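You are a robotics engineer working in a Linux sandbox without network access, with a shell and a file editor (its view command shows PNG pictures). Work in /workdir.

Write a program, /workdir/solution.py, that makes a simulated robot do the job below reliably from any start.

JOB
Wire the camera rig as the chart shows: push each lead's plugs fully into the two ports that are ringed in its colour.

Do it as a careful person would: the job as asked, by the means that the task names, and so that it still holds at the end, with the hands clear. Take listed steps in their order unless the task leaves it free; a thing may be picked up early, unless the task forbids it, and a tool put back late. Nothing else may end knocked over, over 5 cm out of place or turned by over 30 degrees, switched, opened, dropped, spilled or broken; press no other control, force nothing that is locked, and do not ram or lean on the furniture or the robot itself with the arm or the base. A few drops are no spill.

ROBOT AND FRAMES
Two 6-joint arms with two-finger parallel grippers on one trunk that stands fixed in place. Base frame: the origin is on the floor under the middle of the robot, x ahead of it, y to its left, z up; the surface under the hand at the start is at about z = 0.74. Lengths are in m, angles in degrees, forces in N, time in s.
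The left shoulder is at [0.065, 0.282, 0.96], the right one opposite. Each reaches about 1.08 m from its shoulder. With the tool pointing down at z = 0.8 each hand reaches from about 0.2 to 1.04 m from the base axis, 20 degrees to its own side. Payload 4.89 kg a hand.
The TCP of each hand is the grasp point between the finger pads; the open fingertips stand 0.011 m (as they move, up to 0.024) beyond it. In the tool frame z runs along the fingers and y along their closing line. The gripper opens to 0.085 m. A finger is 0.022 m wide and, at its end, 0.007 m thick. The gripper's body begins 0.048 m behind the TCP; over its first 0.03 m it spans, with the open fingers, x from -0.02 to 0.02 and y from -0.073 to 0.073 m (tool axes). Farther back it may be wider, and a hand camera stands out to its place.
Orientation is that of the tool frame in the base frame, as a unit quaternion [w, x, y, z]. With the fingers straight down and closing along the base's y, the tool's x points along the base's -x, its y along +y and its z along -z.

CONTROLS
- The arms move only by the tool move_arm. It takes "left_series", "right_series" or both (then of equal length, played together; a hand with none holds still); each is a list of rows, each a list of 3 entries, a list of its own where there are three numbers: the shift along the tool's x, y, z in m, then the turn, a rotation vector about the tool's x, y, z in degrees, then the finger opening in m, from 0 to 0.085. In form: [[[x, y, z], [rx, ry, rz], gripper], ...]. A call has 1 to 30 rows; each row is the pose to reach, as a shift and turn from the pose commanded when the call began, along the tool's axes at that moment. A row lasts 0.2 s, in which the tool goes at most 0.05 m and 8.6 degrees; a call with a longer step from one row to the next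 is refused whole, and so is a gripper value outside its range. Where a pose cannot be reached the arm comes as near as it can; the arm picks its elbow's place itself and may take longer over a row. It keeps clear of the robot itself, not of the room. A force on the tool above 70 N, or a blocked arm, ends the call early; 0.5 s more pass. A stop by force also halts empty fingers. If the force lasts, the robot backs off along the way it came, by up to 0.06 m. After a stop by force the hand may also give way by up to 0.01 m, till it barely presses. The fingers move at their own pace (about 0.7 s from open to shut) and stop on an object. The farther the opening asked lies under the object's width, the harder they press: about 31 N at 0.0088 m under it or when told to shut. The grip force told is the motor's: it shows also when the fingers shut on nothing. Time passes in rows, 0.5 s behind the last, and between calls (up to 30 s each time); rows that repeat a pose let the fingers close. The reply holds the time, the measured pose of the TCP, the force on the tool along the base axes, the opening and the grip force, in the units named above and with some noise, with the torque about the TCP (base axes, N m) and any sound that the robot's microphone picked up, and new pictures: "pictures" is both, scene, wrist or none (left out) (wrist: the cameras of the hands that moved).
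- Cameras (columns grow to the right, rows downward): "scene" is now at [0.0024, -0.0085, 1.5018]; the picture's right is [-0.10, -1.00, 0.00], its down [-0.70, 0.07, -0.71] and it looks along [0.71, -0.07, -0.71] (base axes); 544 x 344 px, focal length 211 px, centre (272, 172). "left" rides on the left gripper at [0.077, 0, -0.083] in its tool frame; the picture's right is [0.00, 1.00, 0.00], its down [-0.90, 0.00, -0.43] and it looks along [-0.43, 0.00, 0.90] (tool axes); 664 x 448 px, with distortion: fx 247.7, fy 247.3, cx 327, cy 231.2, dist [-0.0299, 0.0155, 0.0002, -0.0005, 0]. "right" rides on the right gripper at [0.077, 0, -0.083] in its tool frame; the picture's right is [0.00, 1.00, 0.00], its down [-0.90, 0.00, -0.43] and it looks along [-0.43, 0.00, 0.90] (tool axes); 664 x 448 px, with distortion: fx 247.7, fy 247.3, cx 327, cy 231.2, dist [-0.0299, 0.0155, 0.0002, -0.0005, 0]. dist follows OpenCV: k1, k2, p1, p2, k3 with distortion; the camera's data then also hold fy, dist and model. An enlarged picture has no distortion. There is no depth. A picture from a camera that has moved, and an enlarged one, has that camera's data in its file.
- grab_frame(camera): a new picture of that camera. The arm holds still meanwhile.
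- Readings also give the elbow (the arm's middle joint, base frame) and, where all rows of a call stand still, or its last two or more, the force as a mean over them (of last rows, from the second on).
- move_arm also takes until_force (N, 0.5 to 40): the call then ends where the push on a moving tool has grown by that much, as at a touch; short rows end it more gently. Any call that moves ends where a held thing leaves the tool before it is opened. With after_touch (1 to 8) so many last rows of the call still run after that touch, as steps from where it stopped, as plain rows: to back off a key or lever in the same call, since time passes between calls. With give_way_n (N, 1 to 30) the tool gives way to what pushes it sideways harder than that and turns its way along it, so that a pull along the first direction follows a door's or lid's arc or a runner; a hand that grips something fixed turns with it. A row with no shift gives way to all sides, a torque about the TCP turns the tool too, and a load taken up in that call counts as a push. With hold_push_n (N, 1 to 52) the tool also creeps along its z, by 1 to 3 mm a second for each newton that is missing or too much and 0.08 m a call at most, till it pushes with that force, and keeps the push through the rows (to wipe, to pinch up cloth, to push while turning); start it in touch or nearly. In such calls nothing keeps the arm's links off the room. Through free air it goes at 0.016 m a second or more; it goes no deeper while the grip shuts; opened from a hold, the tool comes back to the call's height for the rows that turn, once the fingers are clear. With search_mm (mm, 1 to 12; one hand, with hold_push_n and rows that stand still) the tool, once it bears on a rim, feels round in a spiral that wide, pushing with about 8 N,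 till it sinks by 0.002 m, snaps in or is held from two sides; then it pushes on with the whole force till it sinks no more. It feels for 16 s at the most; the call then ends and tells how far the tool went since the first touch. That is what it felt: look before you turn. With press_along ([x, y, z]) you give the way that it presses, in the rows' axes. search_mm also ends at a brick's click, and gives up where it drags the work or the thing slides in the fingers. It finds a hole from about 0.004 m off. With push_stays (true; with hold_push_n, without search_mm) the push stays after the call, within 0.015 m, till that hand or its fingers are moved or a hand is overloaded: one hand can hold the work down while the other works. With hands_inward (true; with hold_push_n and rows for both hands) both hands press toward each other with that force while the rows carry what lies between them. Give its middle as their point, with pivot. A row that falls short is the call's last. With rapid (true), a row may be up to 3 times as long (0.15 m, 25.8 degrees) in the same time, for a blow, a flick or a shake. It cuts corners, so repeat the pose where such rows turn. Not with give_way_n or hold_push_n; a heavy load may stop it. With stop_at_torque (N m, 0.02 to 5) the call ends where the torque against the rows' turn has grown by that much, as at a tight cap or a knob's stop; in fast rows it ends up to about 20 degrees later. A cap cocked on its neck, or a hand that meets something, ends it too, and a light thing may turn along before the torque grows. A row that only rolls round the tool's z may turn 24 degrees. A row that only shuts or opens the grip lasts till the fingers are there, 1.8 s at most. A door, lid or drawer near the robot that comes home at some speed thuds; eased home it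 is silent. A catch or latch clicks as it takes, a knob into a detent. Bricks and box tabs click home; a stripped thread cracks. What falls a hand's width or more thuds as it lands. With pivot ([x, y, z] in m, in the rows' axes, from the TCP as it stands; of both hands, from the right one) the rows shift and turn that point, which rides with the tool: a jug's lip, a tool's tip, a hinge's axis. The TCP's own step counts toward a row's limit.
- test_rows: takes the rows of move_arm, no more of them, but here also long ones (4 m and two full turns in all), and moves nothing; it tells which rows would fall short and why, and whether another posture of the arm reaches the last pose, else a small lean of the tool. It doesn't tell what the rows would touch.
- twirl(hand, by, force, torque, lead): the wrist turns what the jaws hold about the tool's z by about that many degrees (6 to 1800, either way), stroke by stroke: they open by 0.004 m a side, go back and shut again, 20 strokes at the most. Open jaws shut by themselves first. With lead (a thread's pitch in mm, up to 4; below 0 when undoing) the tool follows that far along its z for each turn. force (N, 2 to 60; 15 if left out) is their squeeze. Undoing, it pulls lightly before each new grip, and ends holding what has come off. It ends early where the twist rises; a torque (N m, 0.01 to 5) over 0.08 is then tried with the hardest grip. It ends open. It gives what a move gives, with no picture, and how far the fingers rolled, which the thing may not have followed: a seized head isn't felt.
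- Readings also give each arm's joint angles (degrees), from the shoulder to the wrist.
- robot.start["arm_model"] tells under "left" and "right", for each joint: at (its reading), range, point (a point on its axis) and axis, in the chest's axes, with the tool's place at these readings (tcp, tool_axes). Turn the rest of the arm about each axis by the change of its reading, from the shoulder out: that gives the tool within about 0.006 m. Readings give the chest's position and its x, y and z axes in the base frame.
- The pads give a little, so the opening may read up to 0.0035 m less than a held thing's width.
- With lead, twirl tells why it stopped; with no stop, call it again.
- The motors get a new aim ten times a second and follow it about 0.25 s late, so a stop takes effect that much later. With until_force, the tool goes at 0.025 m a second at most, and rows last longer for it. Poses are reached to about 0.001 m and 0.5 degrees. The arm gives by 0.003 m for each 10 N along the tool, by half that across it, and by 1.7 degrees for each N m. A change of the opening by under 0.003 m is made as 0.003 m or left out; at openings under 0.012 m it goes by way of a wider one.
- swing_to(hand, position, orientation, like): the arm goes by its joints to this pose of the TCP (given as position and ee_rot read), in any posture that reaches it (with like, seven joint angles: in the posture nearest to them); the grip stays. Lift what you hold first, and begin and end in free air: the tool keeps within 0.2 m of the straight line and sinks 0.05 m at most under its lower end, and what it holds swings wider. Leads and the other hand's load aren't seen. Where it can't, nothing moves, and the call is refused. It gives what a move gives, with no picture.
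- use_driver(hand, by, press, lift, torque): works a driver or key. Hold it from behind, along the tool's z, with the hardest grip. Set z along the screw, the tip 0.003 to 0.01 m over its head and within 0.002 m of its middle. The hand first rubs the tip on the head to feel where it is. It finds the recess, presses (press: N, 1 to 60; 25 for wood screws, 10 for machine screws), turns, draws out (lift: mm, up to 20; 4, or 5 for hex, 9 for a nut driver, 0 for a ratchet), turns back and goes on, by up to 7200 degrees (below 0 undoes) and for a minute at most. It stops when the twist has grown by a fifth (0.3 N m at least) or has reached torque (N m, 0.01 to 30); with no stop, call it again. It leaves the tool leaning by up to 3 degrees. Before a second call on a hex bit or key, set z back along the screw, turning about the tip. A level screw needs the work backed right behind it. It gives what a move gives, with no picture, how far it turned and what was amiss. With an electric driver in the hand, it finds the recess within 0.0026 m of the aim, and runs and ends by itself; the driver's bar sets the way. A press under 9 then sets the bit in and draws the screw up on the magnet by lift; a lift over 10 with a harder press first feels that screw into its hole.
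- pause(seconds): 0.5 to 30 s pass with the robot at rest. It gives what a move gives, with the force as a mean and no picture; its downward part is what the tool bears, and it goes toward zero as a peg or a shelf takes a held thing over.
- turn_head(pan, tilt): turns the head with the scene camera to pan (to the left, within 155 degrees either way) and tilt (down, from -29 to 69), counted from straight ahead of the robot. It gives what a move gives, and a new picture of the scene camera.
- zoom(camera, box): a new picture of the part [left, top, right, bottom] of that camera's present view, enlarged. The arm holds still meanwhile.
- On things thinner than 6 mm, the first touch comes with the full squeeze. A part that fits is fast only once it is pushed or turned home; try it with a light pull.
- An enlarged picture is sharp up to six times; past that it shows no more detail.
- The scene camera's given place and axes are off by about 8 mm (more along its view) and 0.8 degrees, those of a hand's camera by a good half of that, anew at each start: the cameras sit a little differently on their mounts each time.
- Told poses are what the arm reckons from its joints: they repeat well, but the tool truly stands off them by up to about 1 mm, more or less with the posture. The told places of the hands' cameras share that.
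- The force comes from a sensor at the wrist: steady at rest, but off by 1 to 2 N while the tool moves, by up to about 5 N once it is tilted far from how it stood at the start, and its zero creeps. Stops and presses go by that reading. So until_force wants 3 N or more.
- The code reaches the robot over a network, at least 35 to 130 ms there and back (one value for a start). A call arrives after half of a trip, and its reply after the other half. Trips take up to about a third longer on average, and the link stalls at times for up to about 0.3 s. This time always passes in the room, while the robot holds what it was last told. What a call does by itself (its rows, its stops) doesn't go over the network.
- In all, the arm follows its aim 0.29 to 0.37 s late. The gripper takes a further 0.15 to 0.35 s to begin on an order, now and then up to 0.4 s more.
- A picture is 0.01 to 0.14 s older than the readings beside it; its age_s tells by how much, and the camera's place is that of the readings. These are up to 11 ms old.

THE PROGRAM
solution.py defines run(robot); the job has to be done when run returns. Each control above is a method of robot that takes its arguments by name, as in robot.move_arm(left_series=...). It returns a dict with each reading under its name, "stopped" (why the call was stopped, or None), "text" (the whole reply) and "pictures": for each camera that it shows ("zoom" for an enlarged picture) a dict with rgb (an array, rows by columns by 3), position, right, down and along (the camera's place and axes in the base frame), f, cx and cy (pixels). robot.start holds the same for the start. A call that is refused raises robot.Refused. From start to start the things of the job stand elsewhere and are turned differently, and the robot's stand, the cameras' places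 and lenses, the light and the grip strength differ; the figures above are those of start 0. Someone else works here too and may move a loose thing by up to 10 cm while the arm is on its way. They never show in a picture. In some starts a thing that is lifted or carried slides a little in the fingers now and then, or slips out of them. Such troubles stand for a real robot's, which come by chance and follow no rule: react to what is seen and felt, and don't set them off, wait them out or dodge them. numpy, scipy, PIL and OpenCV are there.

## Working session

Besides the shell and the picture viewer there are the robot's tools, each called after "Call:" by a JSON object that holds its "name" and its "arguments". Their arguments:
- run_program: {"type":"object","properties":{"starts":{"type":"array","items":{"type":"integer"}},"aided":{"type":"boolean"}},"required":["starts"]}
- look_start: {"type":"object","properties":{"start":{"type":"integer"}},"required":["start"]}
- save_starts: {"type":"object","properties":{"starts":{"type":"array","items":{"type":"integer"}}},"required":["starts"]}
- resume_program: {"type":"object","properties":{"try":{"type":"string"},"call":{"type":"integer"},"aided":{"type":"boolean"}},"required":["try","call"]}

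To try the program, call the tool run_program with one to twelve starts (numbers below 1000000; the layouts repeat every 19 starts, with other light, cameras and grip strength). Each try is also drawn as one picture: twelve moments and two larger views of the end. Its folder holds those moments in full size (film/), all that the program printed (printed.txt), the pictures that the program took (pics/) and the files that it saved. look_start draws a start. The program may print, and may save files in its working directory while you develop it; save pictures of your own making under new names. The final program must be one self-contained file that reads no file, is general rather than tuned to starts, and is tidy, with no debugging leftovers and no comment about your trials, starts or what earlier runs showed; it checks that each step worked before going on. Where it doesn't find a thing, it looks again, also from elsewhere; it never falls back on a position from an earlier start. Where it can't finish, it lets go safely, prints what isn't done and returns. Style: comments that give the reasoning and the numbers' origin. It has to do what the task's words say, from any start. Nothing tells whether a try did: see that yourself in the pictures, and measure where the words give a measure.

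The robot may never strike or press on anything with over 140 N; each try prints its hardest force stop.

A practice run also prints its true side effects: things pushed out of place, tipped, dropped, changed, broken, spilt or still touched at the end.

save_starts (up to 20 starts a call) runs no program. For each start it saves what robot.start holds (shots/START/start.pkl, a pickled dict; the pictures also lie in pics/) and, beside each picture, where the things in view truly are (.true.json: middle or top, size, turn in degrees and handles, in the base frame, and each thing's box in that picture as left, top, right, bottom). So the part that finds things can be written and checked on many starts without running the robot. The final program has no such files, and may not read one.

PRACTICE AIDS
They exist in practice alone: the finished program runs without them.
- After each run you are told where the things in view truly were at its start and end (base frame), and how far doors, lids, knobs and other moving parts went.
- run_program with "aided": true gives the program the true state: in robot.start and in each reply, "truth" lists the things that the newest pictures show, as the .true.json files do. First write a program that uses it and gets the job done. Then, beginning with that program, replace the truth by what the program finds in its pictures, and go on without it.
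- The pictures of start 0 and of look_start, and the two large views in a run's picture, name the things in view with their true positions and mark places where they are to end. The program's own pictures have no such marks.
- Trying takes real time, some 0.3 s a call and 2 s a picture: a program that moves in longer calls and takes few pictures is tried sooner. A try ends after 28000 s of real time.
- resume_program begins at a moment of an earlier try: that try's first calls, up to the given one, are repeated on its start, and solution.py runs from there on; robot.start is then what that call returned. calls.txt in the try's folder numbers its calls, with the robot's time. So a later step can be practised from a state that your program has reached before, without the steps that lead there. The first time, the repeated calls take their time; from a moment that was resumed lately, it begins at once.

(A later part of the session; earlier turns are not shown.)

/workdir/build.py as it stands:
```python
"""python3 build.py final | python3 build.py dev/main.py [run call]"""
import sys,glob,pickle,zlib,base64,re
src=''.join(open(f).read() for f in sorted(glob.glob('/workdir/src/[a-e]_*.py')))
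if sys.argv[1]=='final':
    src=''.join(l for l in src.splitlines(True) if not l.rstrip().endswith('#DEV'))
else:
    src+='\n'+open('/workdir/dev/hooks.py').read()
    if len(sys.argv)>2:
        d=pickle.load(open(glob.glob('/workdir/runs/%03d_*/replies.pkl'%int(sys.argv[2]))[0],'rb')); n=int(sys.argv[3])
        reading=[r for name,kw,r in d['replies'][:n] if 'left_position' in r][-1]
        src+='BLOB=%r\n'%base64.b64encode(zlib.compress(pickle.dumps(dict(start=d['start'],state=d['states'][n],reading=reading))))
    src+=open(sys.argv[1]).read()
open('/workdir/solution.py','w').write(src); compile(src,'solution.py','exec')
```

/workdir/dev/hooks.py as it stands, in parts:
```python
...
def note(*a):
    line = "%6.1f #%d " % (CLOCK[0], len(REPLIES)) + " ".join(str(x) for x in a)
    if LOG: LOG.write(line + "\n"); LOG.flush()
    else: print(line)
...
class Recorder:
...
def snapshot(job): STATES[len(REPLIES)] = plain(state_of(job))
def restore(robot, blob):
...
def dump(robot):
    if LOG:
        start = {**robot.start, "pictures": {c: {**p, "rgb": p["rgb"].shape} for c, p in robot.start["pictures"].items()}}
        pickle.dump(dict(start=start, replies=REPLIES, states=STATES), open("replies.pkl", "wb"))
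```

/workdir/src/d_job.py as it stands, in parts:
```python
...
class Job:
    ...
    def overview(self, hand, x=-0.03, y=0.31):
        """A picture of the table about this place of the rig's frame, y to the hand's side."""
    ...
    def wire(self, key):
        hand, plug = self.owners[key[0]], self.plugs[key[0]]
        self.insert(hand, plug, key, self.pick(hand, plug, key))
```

```bash
cd /workdir && cat src/c_motion.py; cat dev/t_vis.py dev/t5.py dev/mont.py; ls runs/009_start0 runs/009_start0/film; tail -5 runs/009_start0/calls.txt
```

```text
# ---------------------------------------------------------------- arms and room

class Arm:
    """Reach and bulk of one arm, elbow up and wrist as at the start, from the robot's model."""

    def __init__(self, side, reading):
        model = reading["arm_model"][side]
        points = np.array(model["point"]) + reading["chest position"]
        across, roll = np.array(model["axis"])[[1, 6]]
        wrist = points[6] + roll * ((points[5] - points[6]) @ roll)
        self.base = points[0]
        self.upper = np.linalg.norm(np.cross(points[3] - points[1], across))
        self.fore = np.linalg.norm(np.cross(points[4] - points[3], across))
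        self.offset = (wrist - self.base) @ across
        self.link = np.linalg.norm(wrist - points[5])
        self.hand = np.linalg.norm(np.add(model["tcp"], reading["chest position"]) - wrist)
        # A nearly straight arm follows badly, so the elbow keeps a bend of 18 degrees.
        self.span = abs(self.upper + self.fore * np.exp(1j * np.radians(18)))

    def balls(self, tool, gap):
        """Balls (x, y, z, radius) that fill hand, wrist and forearm; None if out of reach."""
        wrist = tool.p - self.hand * tool.R[:, 2]
        out = wrist - self.base
        azimuth = np.arctan2(out[1], out[0]) - np.arcsin(self.offset / max(np.hypot(*out[:2]), 0.2))
        ahead = np.array([np.cos(azimuth), np.sin(azimuth), 0])
        across = np.array([-ahead[1], ahead[0], 0])
        link = np.cross(tool.R[:, 2], across)
        # The wrist keeps 20 degrees off its dead centre, and the last joint as far off its stop.
        if np.linalg.norm(link) < 0.34 or unit(link) @ tool.R[:, 0] > 0.9:
            return None
        knuckle = wrist - self.link * unit(link)
        end = knuckle - self.offset * across
        span = np.linalg.norm(end - self.base)
        if not 0.25 < span < self.span:
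            return None
        rise = (np.arctan2(end[2] - self.base[2], (end - self.base) @ ahead)
                + np.arccos((self.upper ** 2 + span ** 2 - self.fore ** 2) / (2 * self.upper * span)))
        elbow = self.base + self.upper * (np.cos(rise) * ahead + np.sin(rise) * UP)
        joints = [wrist + 0.02 * unit(link), knuckle, (knuckle + end) / 2, end,
                  *(end + share * (elbow - end) for share in (0.2, 0.4, 0.6))]
        # The gripper, as the task gives it and as the other hand's camera shows it.
        half, tip = gap / 2, PAD_Z - 0.0125 * (gap / FULLY_OPEN) ** 2
        finger = np.array([
            [0.007, half + 0.004, tip - 0.004, 0.004], [-0.007, half + 0.004, tip - 0.004, 0.004],
            [0, half + 0.006, tip - 0.020, 0.011], [0, half + 0.012, tip - 0.045, 0.016],
            [0, half / 2 + 0.030, -0.045, 0.020], [0, 0.052, -0.065, 0.021]])
        gripper = np.r_[finger, finger * [1, -1, 1, 1], [
            [0, 0, -0.075, 0.030], [0, 0, -0.125, 0.042], [0, 0, -0.18, 0.045],
            [0.08, 0, -0.098, 0.018], [0.05, 0, -0.115, 0.014]]]      # the last two: the camera
        return np.r_[np.c_[tool.place(gripper[:, :3]), gripper[:, 3]],
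                     np.c_[joints, np.full(len(joints), 0.052)]]


class Room:
    """What the arms have to keep off: table, rig, standing plugs, chart and walls."""

    def __init__(self, rig):
        self.rig = rig
        self.frame = rig.pose           # chart and table stay where they are if the rig is moved
        self.sides = {}                 # by hand: a point of the table's side edge, and its normal

    def see_side(self, view, side):
        """Find the table's edge on that side, because a wall may stand right beyond it."""
        sign = 1 if side == "left" else -1
        along, out = np.arange(-0.15, 0.12, 0.01), np.arange(0.3, 1.0, 0.004)
        cells = np.stack(np.meshgrid(along, sign * out, [-HUB_HEIGHT], indexing="ij"), -1)[:, :, 0]
        mat = sample(view.mask("mat"), view.project(self.frame.place(cells))) > 0.5
        mat = cv2.morphologyEx(mat.astype(np.uint8), cv2.MORPH_OPEN, np.ones((1, 5)))
        ends = np.array([(x, out[row > 0][-1]) for x, row in zip(along, mat) if row.any()])
        if len(ends) >= 8:
            slope, end = theilslopes(ends[:, 1], ends[:, 0])[:2]
            normal = unit(np.array([-np.clip(slope, -0.15, 0.15), sign, 0]))
            self.sides[side] = self.frame.place([0, sign * end, 0]), self.frame.R @ normal
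            note("side", side, np.round(self.sides[side], 3).tolist())  #DEV

    def clearance(self, balls, others=None):
        """The least distance of the balls from the room, and from other balls."""
        points = balls[:, :3]
        standing = [self.rig.ports[key] + [[-0.008, -0.009, 0], [0.008, 0.009, BODY + BOOT + 0.005]]
                    for key in self.rig.plugged]
        boxes = np.array([*RIG_BOXES, *standing])
        on_rig = box_distance(self.rig.pose.local(points)[:, None], boxes[:, 0], boxes[:, 1]).min(1)
        level = self.frame.local(points) + HUB_HEIGHT * UP
        upright = level - np.outer(CHART_LEAN * level[:, 2], [1, 0, 0])
        chart = 0.95 * box_distance(upright, [CHART_FOOT, -0.28, -1], [1, 0.28, CHART_HEIGHT])
        walls = [(point - points) @ normal + 0.01 for point, normal in self.sides.values()]
        least = np.min(np.min([level[:, 2], on_rig, chart, *walls], 0) - balls[:, 3])
        if others is None:
            return least
        apart = np.linalg.norm(points[:, None] - others[:, :3], axis=2) - balls[:, 3:] - others[:, 3]
        return min(least, apart.min() - 0.02)


def spread(path, shift, angle):
    """Poses along a path of straight legs, no more than `shift` and `angle` apart."""
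    poses = [path[0]]
    for start, end in zip(path, path[1:]):
        count = max(1, int(np.ceil(np.max(np.divide(start.gap_to(end), (shift, angle))))))
        step = start.step_to(end)
        poses += [start @ Pose.of(step * (n + 1) / count) for n in range(count)]
    return poses


class Hand:
    """One hand: its readings, its camera, and the moves that take it round the room."""

    MARGIN = 0.012      # kept from the room on the way; the aim is cut short by less at corners

    def __init__(self, robot, side):
        self.robot, self.side = robot, side
        self.sign = 1 if side == "left" else -1
        self.arm = Arm(side, robot.start)
        self.read(robot.start)
        self.aim = self.pose                # rows count from the commanded pose, so it is kept
        self.opening = min(self.gap, FULLY_OPEN)
        self.mount = self.pose.inverse() @ camera_pose(robot.start["pictures"][side])
        self.mount_error = Pose()
        self.load = np.zeros((0, 4))        # balls that fill what is held, in the tool frame
        self.room = self.other = None

    def read(self, reply):
        w, x, y, z = reply[self.side + "_ee_rot"]
        self.pose = Pose(reply[self.side + "_position"], Rotation.from_quat([x, y, z, w]).as_matrix())
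        self.force = np.array(reply[self.side + "_wrist_force"])
        self.gap = reply[self.side + "_finger_gap"]

    def send(self, poses, opening=None, **options):
        """One call with these poses as its rows."""
        self.opening = self.opening if opening is None else float(opening)
        steps = [self.aim.step_to(pose) for pose in poses]
        rows = [[step[:3].tolist(), np.degrees(step[3:]).tolist(), self.opening] for step in steps]
        try:
            reply = self.robot.move_arm(**{self.side + "_series": rows}, **options)
        except self.robot.Refused as refusal:
            raise Setback(f"a move was refused: {refusal}") from None
        self.read(reply)
        self.other.read(reply)
        self.cut_short = bool(reply["stopped"]) or "out of reach" in reply["text"]
        self.aim = self.pose if self.cut_short else poses[-1]
        told(self, reply, poses)  #DEV
        return reply

    def follow(self, path, opening=None, speed=0.23, **options):
        """Go along the path with an even start and stop. True if the move ran to its end."""
        ticks = 4                           # a row is made of up to this many fine steps
        fine = spread([self.aim, *path], speed * 0.2 / ticks, min(8.2, speed * 100) / ticks)
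        ramp = [1, 2, 3] if speed < 0.1 else [2]
        while len(fine) > 1:
            count = min(len(fine) - 1, ticks * 20)
            sizes = []
            while sum(sizes) < count:
                ends = [ramp[n] for n in (len(sizes),) if n < len(ramp)]
                left = count - sum(sizes)
                ends += [size for n, size in enumerate(ramp) if left <= sum(ramp[:n + 1])]
                sizes.append(min(left, ticks, *ends))
            rows = [fine[n] for n in np.cumsum(sizes)]
            self.send(rows + rows[-1:] * (count == len(fine) - 1), opening, **options)
            if self.cut_short:
                return False
            fine = fine[count:]
        return True

    def clearance(self, tool, gap=None, alone=False):
        """How far the arm would keep off everything in that pose; -1 if it is out of reach."""
        balls = self.arm.balls(tool, max(self.gap, self.opening) if gap is None else gap)
        if balls is None:
            return -1
        balls = np.r_[balls, np.c_[tool.place(self.load[:, :3]), self.load[:, 3]]]
        others = None if alone else self.other.arm.balls(self.other.pose, self.other.gap)
        return self.room.clearance(balls, others)

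    def routes(self, goal):
        """Ways to the goal: straight, then ever higher, then round by the robot's side."""
        start = self.aim
        yield [goal]
        for back, rises in ((0, (0, 0.015, 0.03, 0.05, 0.08, 0.12)), (0.08, (0.03, 0.1)), (0.2, (0.1,))):
            for rise, share in itertools.product(rises, (0.35, 0)):
                level = max(start.p[2], goal.p[2]) + rise
                first, last = start.toward(goal, share), start.toward(goal, 0.7 if back else 1)
                yield [pose.shifted([-back, 0, level - pose.p[2]]) for pose in (first, last)] + [goal]

    def route(self, goal, gap):
        """The first route that keeps the margin, or as much of it as its ends do."""
        at_start, at_goal = self.clearance(self.aim, gap), self.clearance(goal, gap)
        if at_goal < 0:
            return None

        def clear(pose):
            allowed = min(at_end - 0.001 + 0.2 * np.linalg.norm(pose.p - end.p)
                          for at_end, end in ((at_start, self.aim), (at_goal, goal)))
            return self.clearance(pose, gap) >= min(self.MARGIN, allowed)

        return next((path for path in self.routes(goal)
                     if all(map(clear, spread([self.aim, *path], 0.015, 5)))), None)

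    def go(self, goal, opening=None, speed=0.23):
        """Go to the goal by a clear route; the other hand makes way if it has to."""
        gap = max(self.gap, self.opening, opening or 0)
        path = self.route(goal, gap)
        if path is None and not len(self.other.load) and self.other.park():
            path = self.route(goal, gap)
        if path is None:
            raise Setback("there is no clear way for the hand")
        if not self.follow(path, opening, speed):
            raise Setback("the hand was stopped on its way")

    def home(self):
        """A pose high up and to the hand's own side, from which its camera sees the table."""
        return Pose([0.47, self.room.frame.p[1] + self.sign * 0.24, 1.03], tool_axes(0, 10))

    def park(self):
        """Go home if the hand is not there and the way is clear. True if it went."""
        path = self.aim.gap_to(self.home())[0] > 0.01 and self.route(self.home(), FULLY_OPEN)
        return bool(path) and self.follow(path, FULLY_OPEN)

    def viewpoint(self, target, yaw, lean, distance):
        """The tool pose from which the camera sees the target 8 degrees off its picture's middle,
        on the side away from the fingers."""
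        axes = tool_axes(yaw, lean)
        sight = axes @ self.mount.R @ turn([1, 0, 0], 8)[:, 2]
        return Pose(target - distance * sight - axes @ self.mount.p, axes)

    def look(self, points=None):
        """An enlarged picture that takes in the points; without points, the whole picture."""
        picture = self.robot.start["pictures"][self.side]
        camera = self.pose @ self.mount @ self.mount_error
        return enlarge(self.robot, self.side, picture, camera, points, self.mount_error)


def enlarge(robot, name, picture, camera, points, mount_error=Pose()):
    """Zoom in on the points, with a camera that stands at `camera` and has the picture's lens."""
    size = np.array(picture["rgb"].shape[1::-1])
    low, high = np.zeros(2), size
    if points is not None:
        seen = camera.local(points)
        uv = seen[:, :2] / np.maximum(seen[:, 2:], 0.01) * picture["f"] + [picture["cx"], picture["cy"]]
        half = size / 2 * np.clip(np.max(np.ptp(uv, axis=0) / size), 1 / 6, 1)   # sharp up to 6 times
        middle = np.clip((uv.min(0) + uv.max(0)) / 2, half, size - half)
        low, high = middle - half, middle + half
    reply = robot.zoom(camera=name, box=[int(round(v)) for v in (*low, *high)])
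    keep(name, reply, mount_error)  #DEV
    return View(reply["pictures"]["zoom"], name, mount_error)
import sys,pickle,time,glob,os
src=''.join(open(f).read() for f in sorted(glob.glob('/workdir/src/[a-d]_*.py')))
note=print
def told(*a): pass
def keep(*a): pass
exec(compile(src,'src','exec'))
np.set_printoptions(precision=4,suppress=True,linewidth=200)
def log(n): return pickle.load(open(glob.glob('/workdir/runs/%03d_*/log.pkl'%n)[0],'rb'))
class Fake:
    def __init__(s,n=0): s.start=pickle.load(open(f'/workdir/shots/{n}/start.pkl','rb'))
RIG={'red':(-.1095,-.0319,.006),'orange':(-.0219,-.0916,.012),'yellow':(.0219,.0916,.012),'green':(.0657,-.1355,.012),'blue':(.1095,.1355,.012),'purple':(-.0657,.0319,.018)}
def mkrig(x=.7518,y=-.0407,yaw=-1.38):
    P=Pose([x,y,.7808],turn(UP,yaw)); rings={}
    for c,(a,b,z) in RIG.items(): rings[c,'hub']=P.place([0,a,0]); rings[c,'device']=P.place([.1135,b,z])
    return Rig(rings)
def mkhands(rig,n=0):
    r=Fake(n); room=Room(rig); l,rr=Hand(r,'left'),Hand(r,'right'); l.other,rr.other=rr,l; l.room=rr.room=room
    return l,rr
exec(open('/workdir/dev/t_vis.py').read())
from PIL import Image
import json
def pic(f):
    d=json.load(open(f+'.json')); d['rgb']=np.array(Image.open(f+'.png').convert('RGB')); return d
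def draw(plug,views,pose,out):
    ims=[]
    k=len(views)-len(plug.last[0])
    for v,(pts,seen,n),g in zip(views,[([],[],[])]*k+plug.last[0],[[]]*k+plug.last[1]):
        im=(v.rgb*255).astype(np.uint8).copy(); im=cv2.resize(im,None,fx=2,fy=2)
        for part in plug.parts:
            cv2.polylines(im,[cv2.convexHull((v.project(pose.place(part))*2+.5).round().astype(np.int32))],True,(255,255,255),1)
        for s,ok in zip(seen,g): cv2.circle(im,tuple((s*2+.5).round().astype(int)),2,(0,255,0) if ok else (255,0,0),-1)
        c=v.project(pose.place(-UP*.012))*2; r=int(v.pixels_per_m(pose.p)*.032*2)
        ims.append(cv2.resize(cv2.getRectSubPix(im,(2*r,2*r),tuple(c.astype(float))),(450,450),interpolation=cv2.INTER_AREA))
    out+=ims
if __name__=='__main__':
    rig=mkrig(); rings,_=pickle.load(open('dev/cal0.pkl','rb'))
    M={'left':Pose.of(np.r_[-.0011,.0003,-.0073,np.radians([.68,.05,-.08])]),'right':Pose.of(np.r_[-.0037,.0002,-.0022,np.radians([.57,-.31,.4])])}
    L=log(7); out=[]
    for i,p in enumerate(L): print(i,p['cam'],p['rgb'].shape,p['f'])
    for c,i,j in (('yellow',0,1),('blue',4,5)):
        plug=Plug(c); views=[View(L[k],L[k]['cam'],M[L[k]['cam']]) for k in (i,j)]
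        t=time.time(); print(rig.register(views),time.time()-t)
        tool=Pose(*L[i]['tool']); F=Fingers('left',tool,L[i]['gap'])
        held=plug.frame(np.array([-.007,0,.0196])+.016*unit(np.array([1,0,1.])),unit(np.array([1,0,1.])),np.array([0,1.,0]))
        pose,share=plug.fit_held(*views,F,held)
        print(c,share,pose.p,pose.R[:,2],tool.local(pose.p),time.time()-t,np.round(F.scores,2)[::2]); draw(plug,views,pose,out)
    cv2.imwrite('dev/m1.png',np.hstack(out)[...,::-1])

    print([f for f in sorted(glob.glob('runs/003*/pics/*zoom.png'))])
    out=[]
    for f in sorted(glob.glob('runs/003*/pics/01[26]_zoom.png')):
        p=pic(f[:-4]); cam='left' if p['position'][1]>0 else 'right'; v=View(p,cam,M[cam])
        for c in COLOURS:
            plug=Plug(c)
            for b in plug.blobs(v,v.at_height(v.centre,.75),.15,[])[:1]:
                t=time.time(); pose,share=plug.fit_lying([v],b,.74); print(c,share,pose.place(-UP*BODY/2),pose.R[:,2],pose.R[:,1],time.time()-t,v.pixels_per_m(pose.p)); draw(plug,[v],pose,out)
    a=cv2.imread('dev/m1.png'); b=np.hstack(out)[...,::-1]; w=max(a.shape[1],b.shape[1])
    cv2.imwrite('dev/m1.png',np.vstack([np.pad(x,((0,0),(0,w-x.shape[1]),(0,0))) for x in (a,b)]))
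import sys
from PIL import Image
def mont(files,out,cols=2,scale=1.0,crop=None):
    ims=[Image.open(f).convert('RGB') for f in files]
    if crop: ims=[i.crop(crop) for i in ims]
    if scale!=1: ims=[i.resize((int(i.width*scale),int(i.height*scale)),Image.LANCZOS) for i in ims]
    w=max(i.width for i in ims);h=max(i.height for i in ims)
    rows=(len(ims)+cols-1)//cols
    M=Image.new('RGB',(w*cols,h*rows))
    for k,i in enumerate(ims): M.paste(i,((k%cols)*w,(k//cols)*h))
    M.save(out)
if __name__=='__main__':
    mont(sys.argv[4:],sys.argv[1],int(sys.argv[2]),float(sys.argv[3]))
runs/009_start0:
calls.txt
film
film.png
log.txt
pics
printed.txt
replies.pkl
solution.py

runs/009_start0/film:
00_0s.png
01_16s.png
02_33s.png
03_54s.png
04_70s.png
05_88s.png
06_105s.png
07_125s.png
08_147s.png
09_178s.png
10_214s.png
11_246s.png
170 239.6 s move_arm
171 243.7 s move_arm
172 243.8 s zoom
173 246.2 s move_arm
174 246.3 s zoom
```

```bash
cd /workdir && ls runs/009_start0/pics | tail -8; grep -v "push left\|   call" runs/009_start0/log.txt | cut -c1-220 | head -80
```

```text
191_zoom.json
191_zoom.png
192_zoom.json
192_zoom.png
204_zoom.json
204_zoom.png
206_zoom.json
206_zoom.png
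  27.3 #19 calibrate [6 8 7 7 8 6 7 5 7 6 7 6] [8, 9, 12, 11, 9, 8, 11, 12] 1.0 nudges 1.7 {'left': array([-1.  ,  0.82, -7.95,  0.66,  0.01, -0.07]), 'right': array([-3.56,  1.06, -3.26,  0.57, -0.34,  0.41])}
  27.3 #19 rig [ 0.752  -0.0407  0.7812] -1.41 {'redh': [0.0, -109.9, -0.1], 'redd': [114.0, -32.0, 6.0], 'orah': [-0.0, -22.0, -0.0], 'orad': [114.0, -91.9, 11.9], 'yelh': [0.0, 22.0, 0.0], 'yeld': [114.0, 91.9, 12.0], 
  30.8 #21 side left [[0.767, 0.558, 0.781], [0.069, 0.998, 0.0]]
  33.4 #23 side right [[0.738, -0.624, 0.781], [-0.008, -1.0, 0.0]]
  33.4 #23 owners {'yellow': 'left', 'blue': 'left', 'purple': 'left', 'red': 'right', 'orange': 'right', 'green': 'right'}
  34.8 #26 lying purple mid [0.6556 0.2283 0.7504] rig [-103.  267.] tail -2 pitch -5 roll 0 share 0.99
  34.8 #26 grasp tilt 50 back 19.0 spare 4.1 depth 0.00
  37.4 #28 lying2 purple mid [0.6553 0.2283 0.7499] rig [-103.  267.] tail -3 pitch -1 roll 0 share 0.99
  37.4 #28 grasp tilt 50 back 19.0 spare 4.1 depth 0.00
  40.7 #30 descent short 0.2 miss [ 0.6 -0.3  0.2] [1.  0.  0.5]
  52.1 #36 register [3, 2] 5 rig mm/deg [ 0.18 -0.27 -0.01] nudges [-0.1  0.3  0.9 -0.2 -0.  -0.4  1.  -0.3 -0.   0.2  0.5  0.2]
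  52.1 #36 sight ('purple', 'device') share 0.97 moved in hand [ 0.  -0.3 -0.3] [-0.  1.  0.] y -0.3
  64.4 #45 pull 0.002 0.1 [-0.8 -0.1 -6.1]
  65.7 #46 pull 0.004 1.4 [ -2.7  -0.2 -10.4]
  72.0 #52 lying yellow mid [0.6576 0.2706 0.7508] rig [-102.  309.] tail -3 pitch 12 roll 0 share 0.97
  72.0 #52 grasp tilt 50 back 19.0 spare 4.1 depth 0.00
  75.1 #54 lying2 yellow mid [0.6573 0.2702 0.7494] rig [-103.  309.] tail -3 pitch 8 roll 0 share 0.70
  75.1 #54 grasp tilt 50 back 19.0 spare 4.1 depth 0.00
  78.5 #56 descent short 0.0 miss [ 0.3 -0.3  0. ] [ 1.6 -0.2  1. ]
  87.5 #62 register [3, 3] 6 rig mm/deg [ 0.06  0.29 -0.09] nudges [-0.1  0.6  0.8 -0.2  0.  -0.   1.  -0.4  0.1  0.4  0.6  0.1]
  87.5 #62 sight ('yellow', 'device') share 0.87 moved in hand [-1.7 -0.4 -0.9] [-0.  -7.8 -0. ] y -0.4
 101.1 #72 pull 0.002 0.1 [-0.3 -0.4 -5.8]
 102.4 #73 pull 0.004 1.4 [ -1.8  -0.4 -10.1]
 108.6 #79 lying blue mid [0.6625 0.3506 0.7562] rig [-100.  389.] tail -3 pitch 1 roll 7 share 1.00
 108.6 #79 grasp tilt 50 back 19.0 spare 3.9 depth 0.95
 111.5 #81 lying2 blue mid [0.6623 0.3523 0.7508] rig [-100.  391.] tail -4 pitch -2 roll 3 share 0.91
 111.5 #81 grasp tilt 45 back 23.0 spare 7.4 depth 1.24
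 114.9 #83 descent short 0.9 miss [ 0.6 -0.7  0.9] [0.4 0.5 0.3]
 124.5 #89 register [2, 2] 4 rig mm/deg [-0.27  0.62 -0.2 ] nudges [-0.   0.4  0.8 -0.2  0.1  0.1  0.9 -0.2 -0.1  0.1  0.5  0.1]
 124.5 #89 sight ('blue', 'device') share 0.92 moved in hand [-0.3 -0.3 -0.2] [ 0.  3. -0.] y -0.3
 135.5 #97 pull 0.002 0.1 [ 0.8  0.  -3.2]
 136.8 #98 pull 0.004 0.9 [ -1.    0.  -10.1]
 144.4 #104 lying red mid [ 0.6384 -0.316   0.748 ] rig [-105. -279.] tail 4 pitch 11 roll 1 share 0.97
 144.4 #104 grasp tilt 50 back 19.0 spare 4.1 depth 0.00
 147.4 #106 lying2 red mid [ 0.639  -0.3165  0.7506] rig [-105. -280.] tail 2 pitch -3 roll 0 share 1.00
 147.4 #106 grasp tilt 50 back 19.0 spare 4.1 depth 0.01
 150.9 #108 descent short 0.4 miss [0.  0.  0.4] [ 1.   0.9 -0.5]
 162.2 #114 register [3, 2] 5 rig mm/deg [ 0.09 -0.46  0.23] nudges [-0.6  0.1 -0.5 -0.  -0.2  0.1  0.5 -0.8 -0.2  0.5  0.4  0. ]
 162.2 #114 sight ('red', 'device') share 0.97 moved in hand [ 0.7 -0.1 -0.5] [ 0.   3.6 -0. ] y -0.1
 178.0 #127 lying orange mid [ 0.6423 -0.3983  0.7519] rig [-101. -361.] tail -0 pitch 13 roll 1 share 1.00
 178.0 #127 grasp tilt 50 back 19.0 spare 4.1 depth 0.00
 181.0 #129 lying2 orange mid [ 0.6424 -0.3985  0.7508] rig [-100. -361.] tail 2 pitch -1 roll 0 share 0.98
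 181.0 #129 grasp tilt 50 back 19.0 spare 4.1 depth 0.00
 184.5 #131 descent short -0.2 miss [ 0.3  0.6 -0.2] [ 2.1  1.  -0.1]
 194.8 #137 register [3, 2] 5 rig mm/deg [-0.15 -0.29  0.08] nudges [-0.5 -0.1 -0.6  0.  -0.1  0.3  0.6 -0.9 -0.1  0.7  0.5  0.1]
 194.8 #137 sight ('orange', 'device') share 0.97 moved in hand [-0.2 -0.   0.2] [-0.   1.8 -0. ] y -0.0
 211.9 #151 lying green mid [ 0.6441 -0.4392  0.7546] rig [ -98. -401.] tail 3 pitch -2 roll 6 share 0.97
 211.9 #151 grasp tilt 50 back 23.0 spare 8.0 depth 0.58
 214.5 #153 lying2 green mid [ 0.6438 -0.4407  0.7502] rig [ -98. -402.] tail 3 pitch -2 roll 2 share 0.92
 214.5 #153 grasp tilt 50 back 23.0 spare 8.0 depth 0.00
 218.0 #155 descent short 0.1 miss [ 0.3 -0.1  0.1] [0.6 0.6 0.4]
 227.4 #161 register [2, 2] 4 rig mm/deg [ 0.1   0.17 -0.09] nudges [-0.6 -0.6 -0.3  0.2 -0.2  0.1  0.6 -1.  -0.2  0.8  0.4  0.1]
 227.4 #161 sight ('green', 'device') share 0.98 moved in hand [ 0.9 -0.1 -0.4] [ 0.   2.4 -0. ] y -0.1
```

View /workdir/runs/009_start0/film.png

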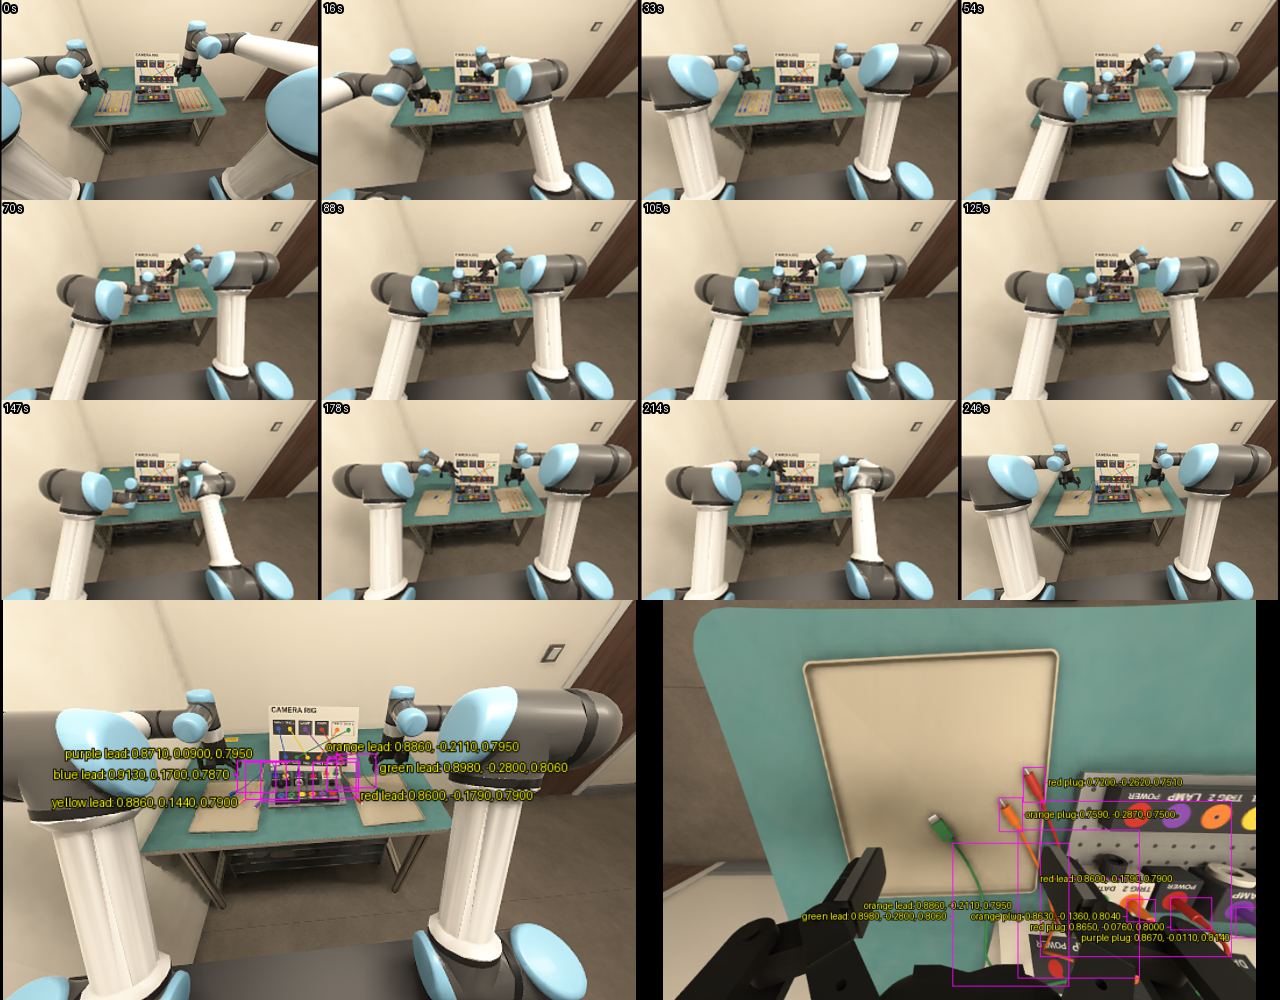

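```bash
cd /workdir && cat > dev/m2.py <<'EOF'
def run(robot):
    robot=Recorder(robot)
    try:
        job=restore(robot,BLOB)
        for c in ("blue","green","yellow","orange","purple","red"):
            try: job.wire((c,"hub"))
            except Setback as s:
                note("SETBACK",c,s); break
            snapshot(job)
        for h in job.hands: job.overview(h)
        snapshot(job)
    except Exception: note(traceback.format_exc())
    dump(robot)
EOF
python3 build.py dev/m2.py 9 174
```

```text
(no output)
```

Call:
{"name": "resume_program", "arguments": {"try": "009_start0", "call": 174}}

```text
start 0: the program ran to its end; ended at 410 s after 116 calls; force stops 0; side effects: none; picture: runs/010_start0/film.png
truly, at the start (base frame, m): blue lead middle [0.781, 0.366, 0.746]; blue plug middle [0.665, 0.392, 0.75], turned -93.0 degrees; blue plug middle [0.663, 0.352, 0.75], turned -93.0 degrees; yellow lead middle [0.777, 0.284, 0.746]; yellow plug middle [0.658, 0.311, 0.75], turned -93.0 degrees; yellow plug middle [0.656, 0.271, 0.75], turned -93.0 degrees; purple lead middle [0.772, 0.202, 0.746]; purple plug middle [0.656, 0.229, 0.75], turned -93.0 degrees; purple plug middle [0.654, 0.189, 0.75], turned -93.0 degrees; red lead middle [0.755, -0.292, 0.746]; red plug middle [0.637, -0.277, 0.75], turned -88.0 degrees; red plug middle [0.639, -0.317, 0.75], turned -88.0 degrees; orange lead middle [0.759, -0.374, 0.746]; orange plug middle [0.638, -0.359, 0.75], turned -88.0 degrees; orange plug middle [0.64, -0.399, 0.75], turned -88.0 degrees; green lead middle [0.762, -0.456, 0.746]
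truly, at the end (base frame, m): blue lead middle [0.84, 0.123, 0.818]; blue plug middle [0.755, 0.069, 0.795], turned 89.0 degrees; blue plug middle [0.869, 0.092, 0.807], turned -91.0 degrees; yellow lead middle [0.797, 0.072, 0.854]; yellow plug middle [0.752, -0.019, 0.792], turned -162.0 degrees; yellow plug middle [0.868, 0.048, 0.805], turned -91.0 degrees; purple lead middle [0.871, 0.09, 0.795]; purple plug middle [0.867, -0.011, 0.814], turned -92.0 degrees; purple plug middle [0.733, 0.173, 0.751], turned 43.0 degrees; red lead middle [0.869, -0.179, 0.79]; red plug middle [0.732, -0.26, 0.751], turned 168.0 degrees; red plug middle [0.865, -0.076, 0.8], turned -90.0 degrees; orange lead middle [0.831, -0.148, 0.825]; orange plug middle [0.751, -0.063, 0.792], turned -145.0 degrees; orange plug middle [0.863, -0.136, 0.804], turned -92.0 degrees; green lead middle [0.813, -0.074, 0.885]
```

```bash
cd /workdir; cat runs/010_start0/log.txt | cut -c1-240
```

```text
 247.4 #3 lying blue mid [0.8097 0.2856 0.7544] rig [ 49. 328.] tail -45 pitch 0 roll 88 share 0.99
 247.4 #3 grasp tilt 35 back 20.0 spare 4.0 depth 1.62
 250.5 #5 lying2 blue mid [0.8106 0.2855 0.7531] rig [ 50. 328.] tail -45 pitch -0 roll 88 share 0.97
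 250.5 #5 grasp tilt 35 back 20.0 spare 4.0 depth 1.75
 254.0 #7 descent short 0.1 miss [ 0.7 -0.5  0.1] [-1.2  0.6 -0.1]
 264.0 #13 register [2, 5] 7 rig mm/deg [-0.19  0.34  0.05] nudges [-0.1 -0.5 -0.1  0.  -0.1  0.  -0.2  0.7 -0.1 -0.8 -0.1 -0.2]
 264.0 #13 sight ('blue', 'hub') share 0.91 moved in hand [0.4 0.3 0.1] [-0.1 -0.  -0. ] y -0.4
 267.2 #15   push left 10.7 off [-0.23  0.26] F [0. 0. 0.] turn 0.15 
 268.5 #16   push left 7.8 off [-0.1   0.04] F [-4.2  0.7  2.2] turn 0.41 
 269.8 #17   push left 6.3 off [-0.15  0.6 ] F [-3.5  1.6  8.3] turn 0.52 
 271.1 #18   push left 4.6 off [-0.93  0.66] F [-1.1  2.1 11.8] turn 0.50 
 272.4 #19    call left 3 None ['heard: snap'] F [-0.1  1.  14.2] gap 0.0119
 272.4 #19   push left -0.4 off [-0.36  0.63] F [-3.1  2.1 12.5] turn 0.31 snap
 279.4 #25 lying green mid [ 0.7821 -0.3718  0.7494] rig [  39. -331.] tail 35 pitch -2 roll 3 share 1.00
 279.4 #25 grasp tilt 30 back 21.0 spare 4.7 depth 0.48
 282.1 #27 lying2 green mid [ 0.7815 -0.3715  0.751 ] rig [  38. -330.] tail 35 pitch -0 roll 0 share 0.94
 282.1 #27 grasp tilt 35 back 22.0 spare 5.6 depth 1.19
 285.6 #29 descent short -0.4 miss [-0.1  0.2 -0.4] [-0.8  0.5 -0.3]
 297.5 #36 register [4, 7] 11 rig mm/deg [ 0.04 -0.5  -0.04] nudges [-0.3  0.7 -0.2 -0.2 -0.   0.1  0.1 -0.1 -0.2  0.3  0.3  0.6]
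 297.5 #36 sight ('green', 'hub') share 0.63 moved in hand [ 2.9  0.1 -0.1] [-0.   6.5 -0. ] y 0.1
 300.7 #38   push left 10.0 off [0.06 0.37] F [0. 0. 0.] turn 0.40 
 302.0 #39   push left 9.0 off [-0.43 -0.72] F [-1.3 -0.9  5.3] turn 0.76 
 303.3 #40   push left 8.9 off [-0.36 -0.74] F [-4.7 -3.9 13.4] turn 0.62 
 308.3 #46 register [4, 7] 11 rig mm/deg [-0.09  0.2   0.03] nudges [-0.7  1.3  0.  -0.4 -0.4  0.1  0.  -0.3 -0.6  0.3  0.4  0.5]
 308.3 #46 sight ('green', 'hub') share 0.51 moved in hand [-3.5 -0.3 -0.7] [ 0.  -5.9  0. ] y -0.2
 311.4 #48   push left 10.5 off [0.3  0.24] F [0. 0. 0.] turn 0.15 
 312.7 #49   push left 8.1 off [-0.74 -0.44] F [-0.6 -0.6  3.6] turn 0.54 
 313.9 #50   push left 7.1 off [-0.46 -0.29] F [-3.9 -0.1  8.5] turn 0.38 
 315.2 #51   push left 5.6 off [-0.51 -0.36] F [-2.1 -0.5 12.3] turn 0.58 
 316.5 #52    call right 3 None ['heard: snap'] F [-1.   0.3 12.6] gap 0.0161
 316.5 #52   push left 0.9 off [-0.22  0.03] F [-1.5 -1.1 12.1] turn 0.34 snap
 323.7 #58 lying yellow mid [0.7574 0.2426 0.7502] rig [ -2. 283.] tail -35 pitch -3 roll 0 share 1.00
 323.7 #58 grasp tilt 45 back 20.0 spare 4.4 depth 0.00
 326.5 #60 lying2 yellow mid [0.7579 0.2418 0.7528] rig [ -1. 282.] tail -35 pitch 1 roll 0 share 0.83
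 326.5 #60 grasp tilt 40 back 20.0 spare 3.9 depth 0.00
 329.6 #62 descent short 0.2 miss [ 0.6 -0.5  0.2] [-1.1  0.4 -0.7]
 343.8 #69 register [6, 6] 12 rig mm/deg [ 0.27 -0.13  0.01] nudges [ 0.1  0.3  1.1 -0.7 -0.1  0.1  1.1  0.3 -0.4 -0.4  0.8 -0.2]
 343.8 #69 sight ('yellow', 'hub') share 0.96 moved in hand [-3.1 -0.2  0.5] [ 0.  -0.2 -0. ] y -0.2
 347.1 #71   push left 15.6 off [ 0.14 -0.32] F [0. 0. 0.] turn 0.32 
 348.4 #72   push left 11.5 off [ 0.22 -0.1 ] F [-1.  -0.2  0.5] turn 0.22 
 349.7 #73   push left 9.8 off [-0.47 -0.26] F [ 1.2 -0.9  4.8] turn 0.52 
 351.0 #74   push left 6.2 off [ 0.09 -0.22] F [-0.6  0.4  4.9] turn 0.30 
 352.3 #75   push left 5.0 off [-0.19 -0.1 ] F [-1.9 -0.8  9.7] turn 0.46 
 353.6 #76   push left 4.0 off [-0.27 -0.07] F [-1.4  1.6 14. ] turn 0.58 
 354.9 #77    call left 3 None ['heard: snap'] F [-0.2 -2.2 13.3] gap 0.0119
 354.9 #77   push left -0.4 off [-0.16 -0.22] F [-0.2 -1.3 13.2] turn 0.06 snap
 362.1 #83 lying orange mid [ 0.7617 -0.2868  0.7502] rig [  16. -246.] tail 35 pitch -3 roll 0 share 1.00
 362.1 #83 grasp tilt 45 back 20.0 spare 4.4 depth 0.00
 364.8 #85 lying2 orange mid [ 0.7622 -0.2867  0.7491] rig [  16. -246.] tail 35 pitch -5 roll 0 share 0.97
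 364.8 #85 grasp tilt 45 back 20.0 spare 4.4 depth 0.00
 368.2 #87 descent short -0.4 miss [ 0.5  0.2 -0.4] [ 0.   0.2 -0.4]
 381.1 #94 register [7, 5] 12 rig mm/deg [-0.09 -0.05  0.01] nudges [-0.7  0.3 -0.4  0.1 -0.2  0.5  0.4 -0.4 -0.5  0.7  0.6  0.3]
 381.1 #94 sight ('orange', 'hub') share 0.94 moved in hand [ 2.2 -0.1 -0.1] [ 0.   4.5 -0. ] y -0.1
 384.3 #96   push left 15.8 off [-0.39  0.16] F [0. 0. 0.] turn 0.40 
 385.6 #97   push left 11.9 off [ 0.42 -0.39] F [-1.2 -1.7  2.5] turn 0.48 
 386.9 #98   push left 9.9 off [-0.34 -0.31] F [-0.7 -0.8  5.7] turn 0.69 
 388.3 #99   push left 6.7 off [-0.03 -0.41] F [ 0.  -1.   7.4] turn 0.07 
 389.6 #100   push left 5.4 off [-0.2  -0.44] F [-1.5 -1.4 12.3] turn 0.31 
 390.9 #101    call right 3 None ['heard: snap'] F [-0.9 -0.7 11.1] gap 0.0115
 390.9 #101   push left 0.4 off [-0.05 -0.26] F [-1.  -1.4 10.5] turn 0.19 snap
 398.3 #107 lying purple mid [0.7322 0.1734 0.7533] rig [-25. 214.] tail -30 pitch -9 roll 1 share 0.96
 398.3 #107 grasp tilt 45 back 20.0 spare 4.4 depth 0.35
 400.9 #109 lying2 purple mid [0.7326 0.1726 0.7509] rig [-25. 213.] tail -31 pitch -7 roll 0 share 0.97
 400.9 #109 grasp tilt 40 back 20.0 spare 3.9 depth 0.88
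 404.0 #111    call left 5 stopped in row 4 (left hand): the force on the tool changed by as much as was asked; the commanded pose now lies on the row's line, as far along as the tool got ["stopped in row 4 (left hand): the force on the too
 404.0 #111 descent short 5.2 miss [0.3 0.1 5.2] [-0.9  0.6  1.4]
 405.3 #112 SETBACK purple the fingers met something over the plug
```

View /workdir/runs/010_start0/film.png

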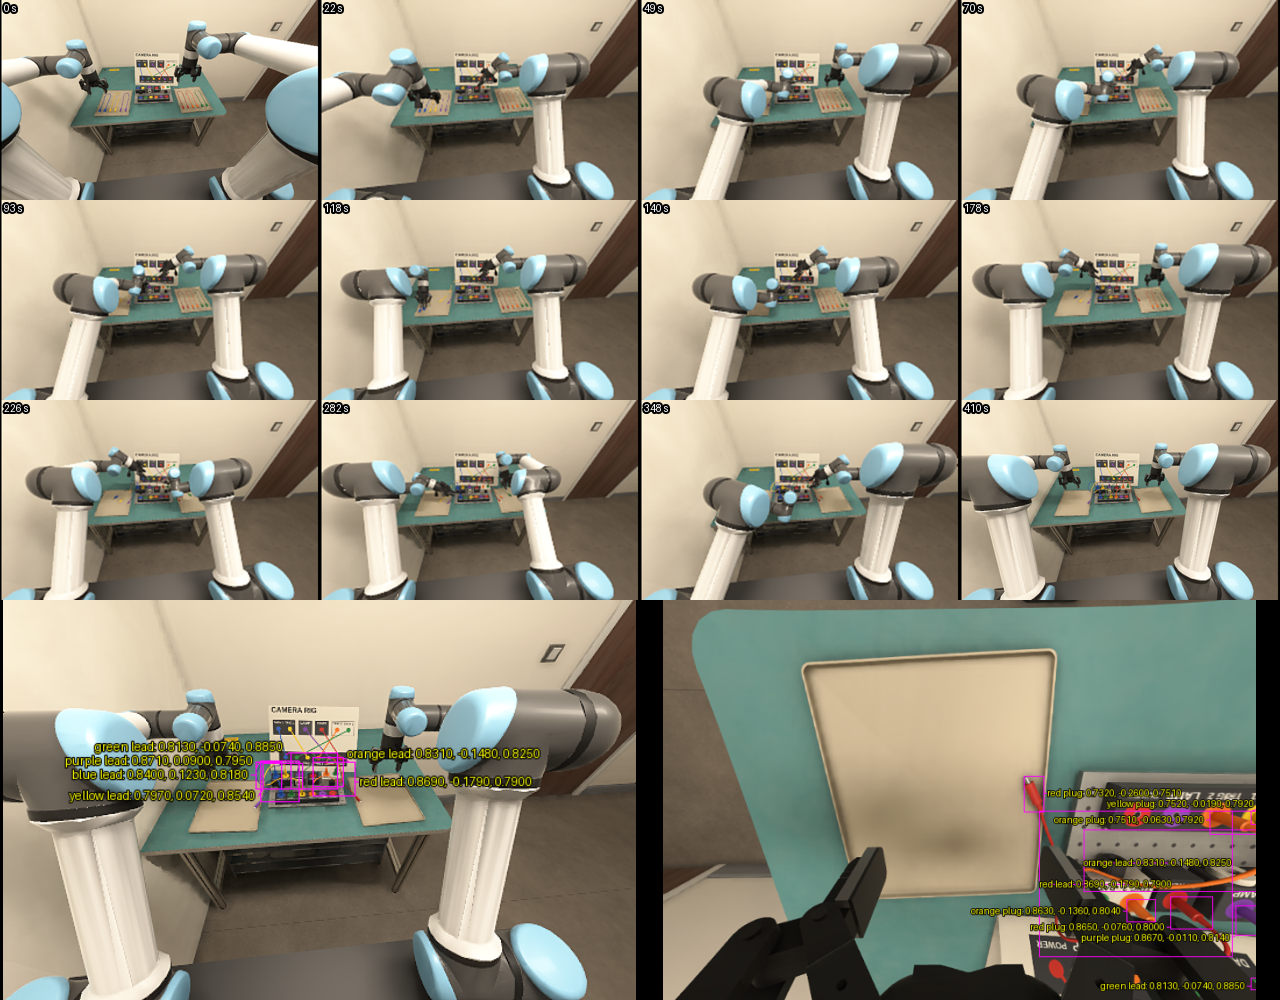

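```bash
cd /workdir && ls runs/010_start0/pics/*.png | tail -12; F=$(ls runs/010_start0/pics/*zoom.png | tail -6); python3 dev/mont.py dev/m1.png 3 0.8 $F
```

```text
runs/010_start0/pics/281_zoom.png
runs/010_start0/pics/282_zoom.png
runs/010_start0/pics/296_zoom.png
runs/010_start0/pics/297_zoom.png
runs/010_start0/pics/299_zoom.png
runs/010_start0/pics/308_zoom.png
runs/010_start0/pics/309_zoom.png
runs/010_start0/pics/322_zoom.png
runs/010_start0/pics/323_zoom.png
runs/010_start0/pics/325_zoom.png
runs/010_start0/pics/330_zoom.png
runs/010_start0/pics/333_zoom.png
```

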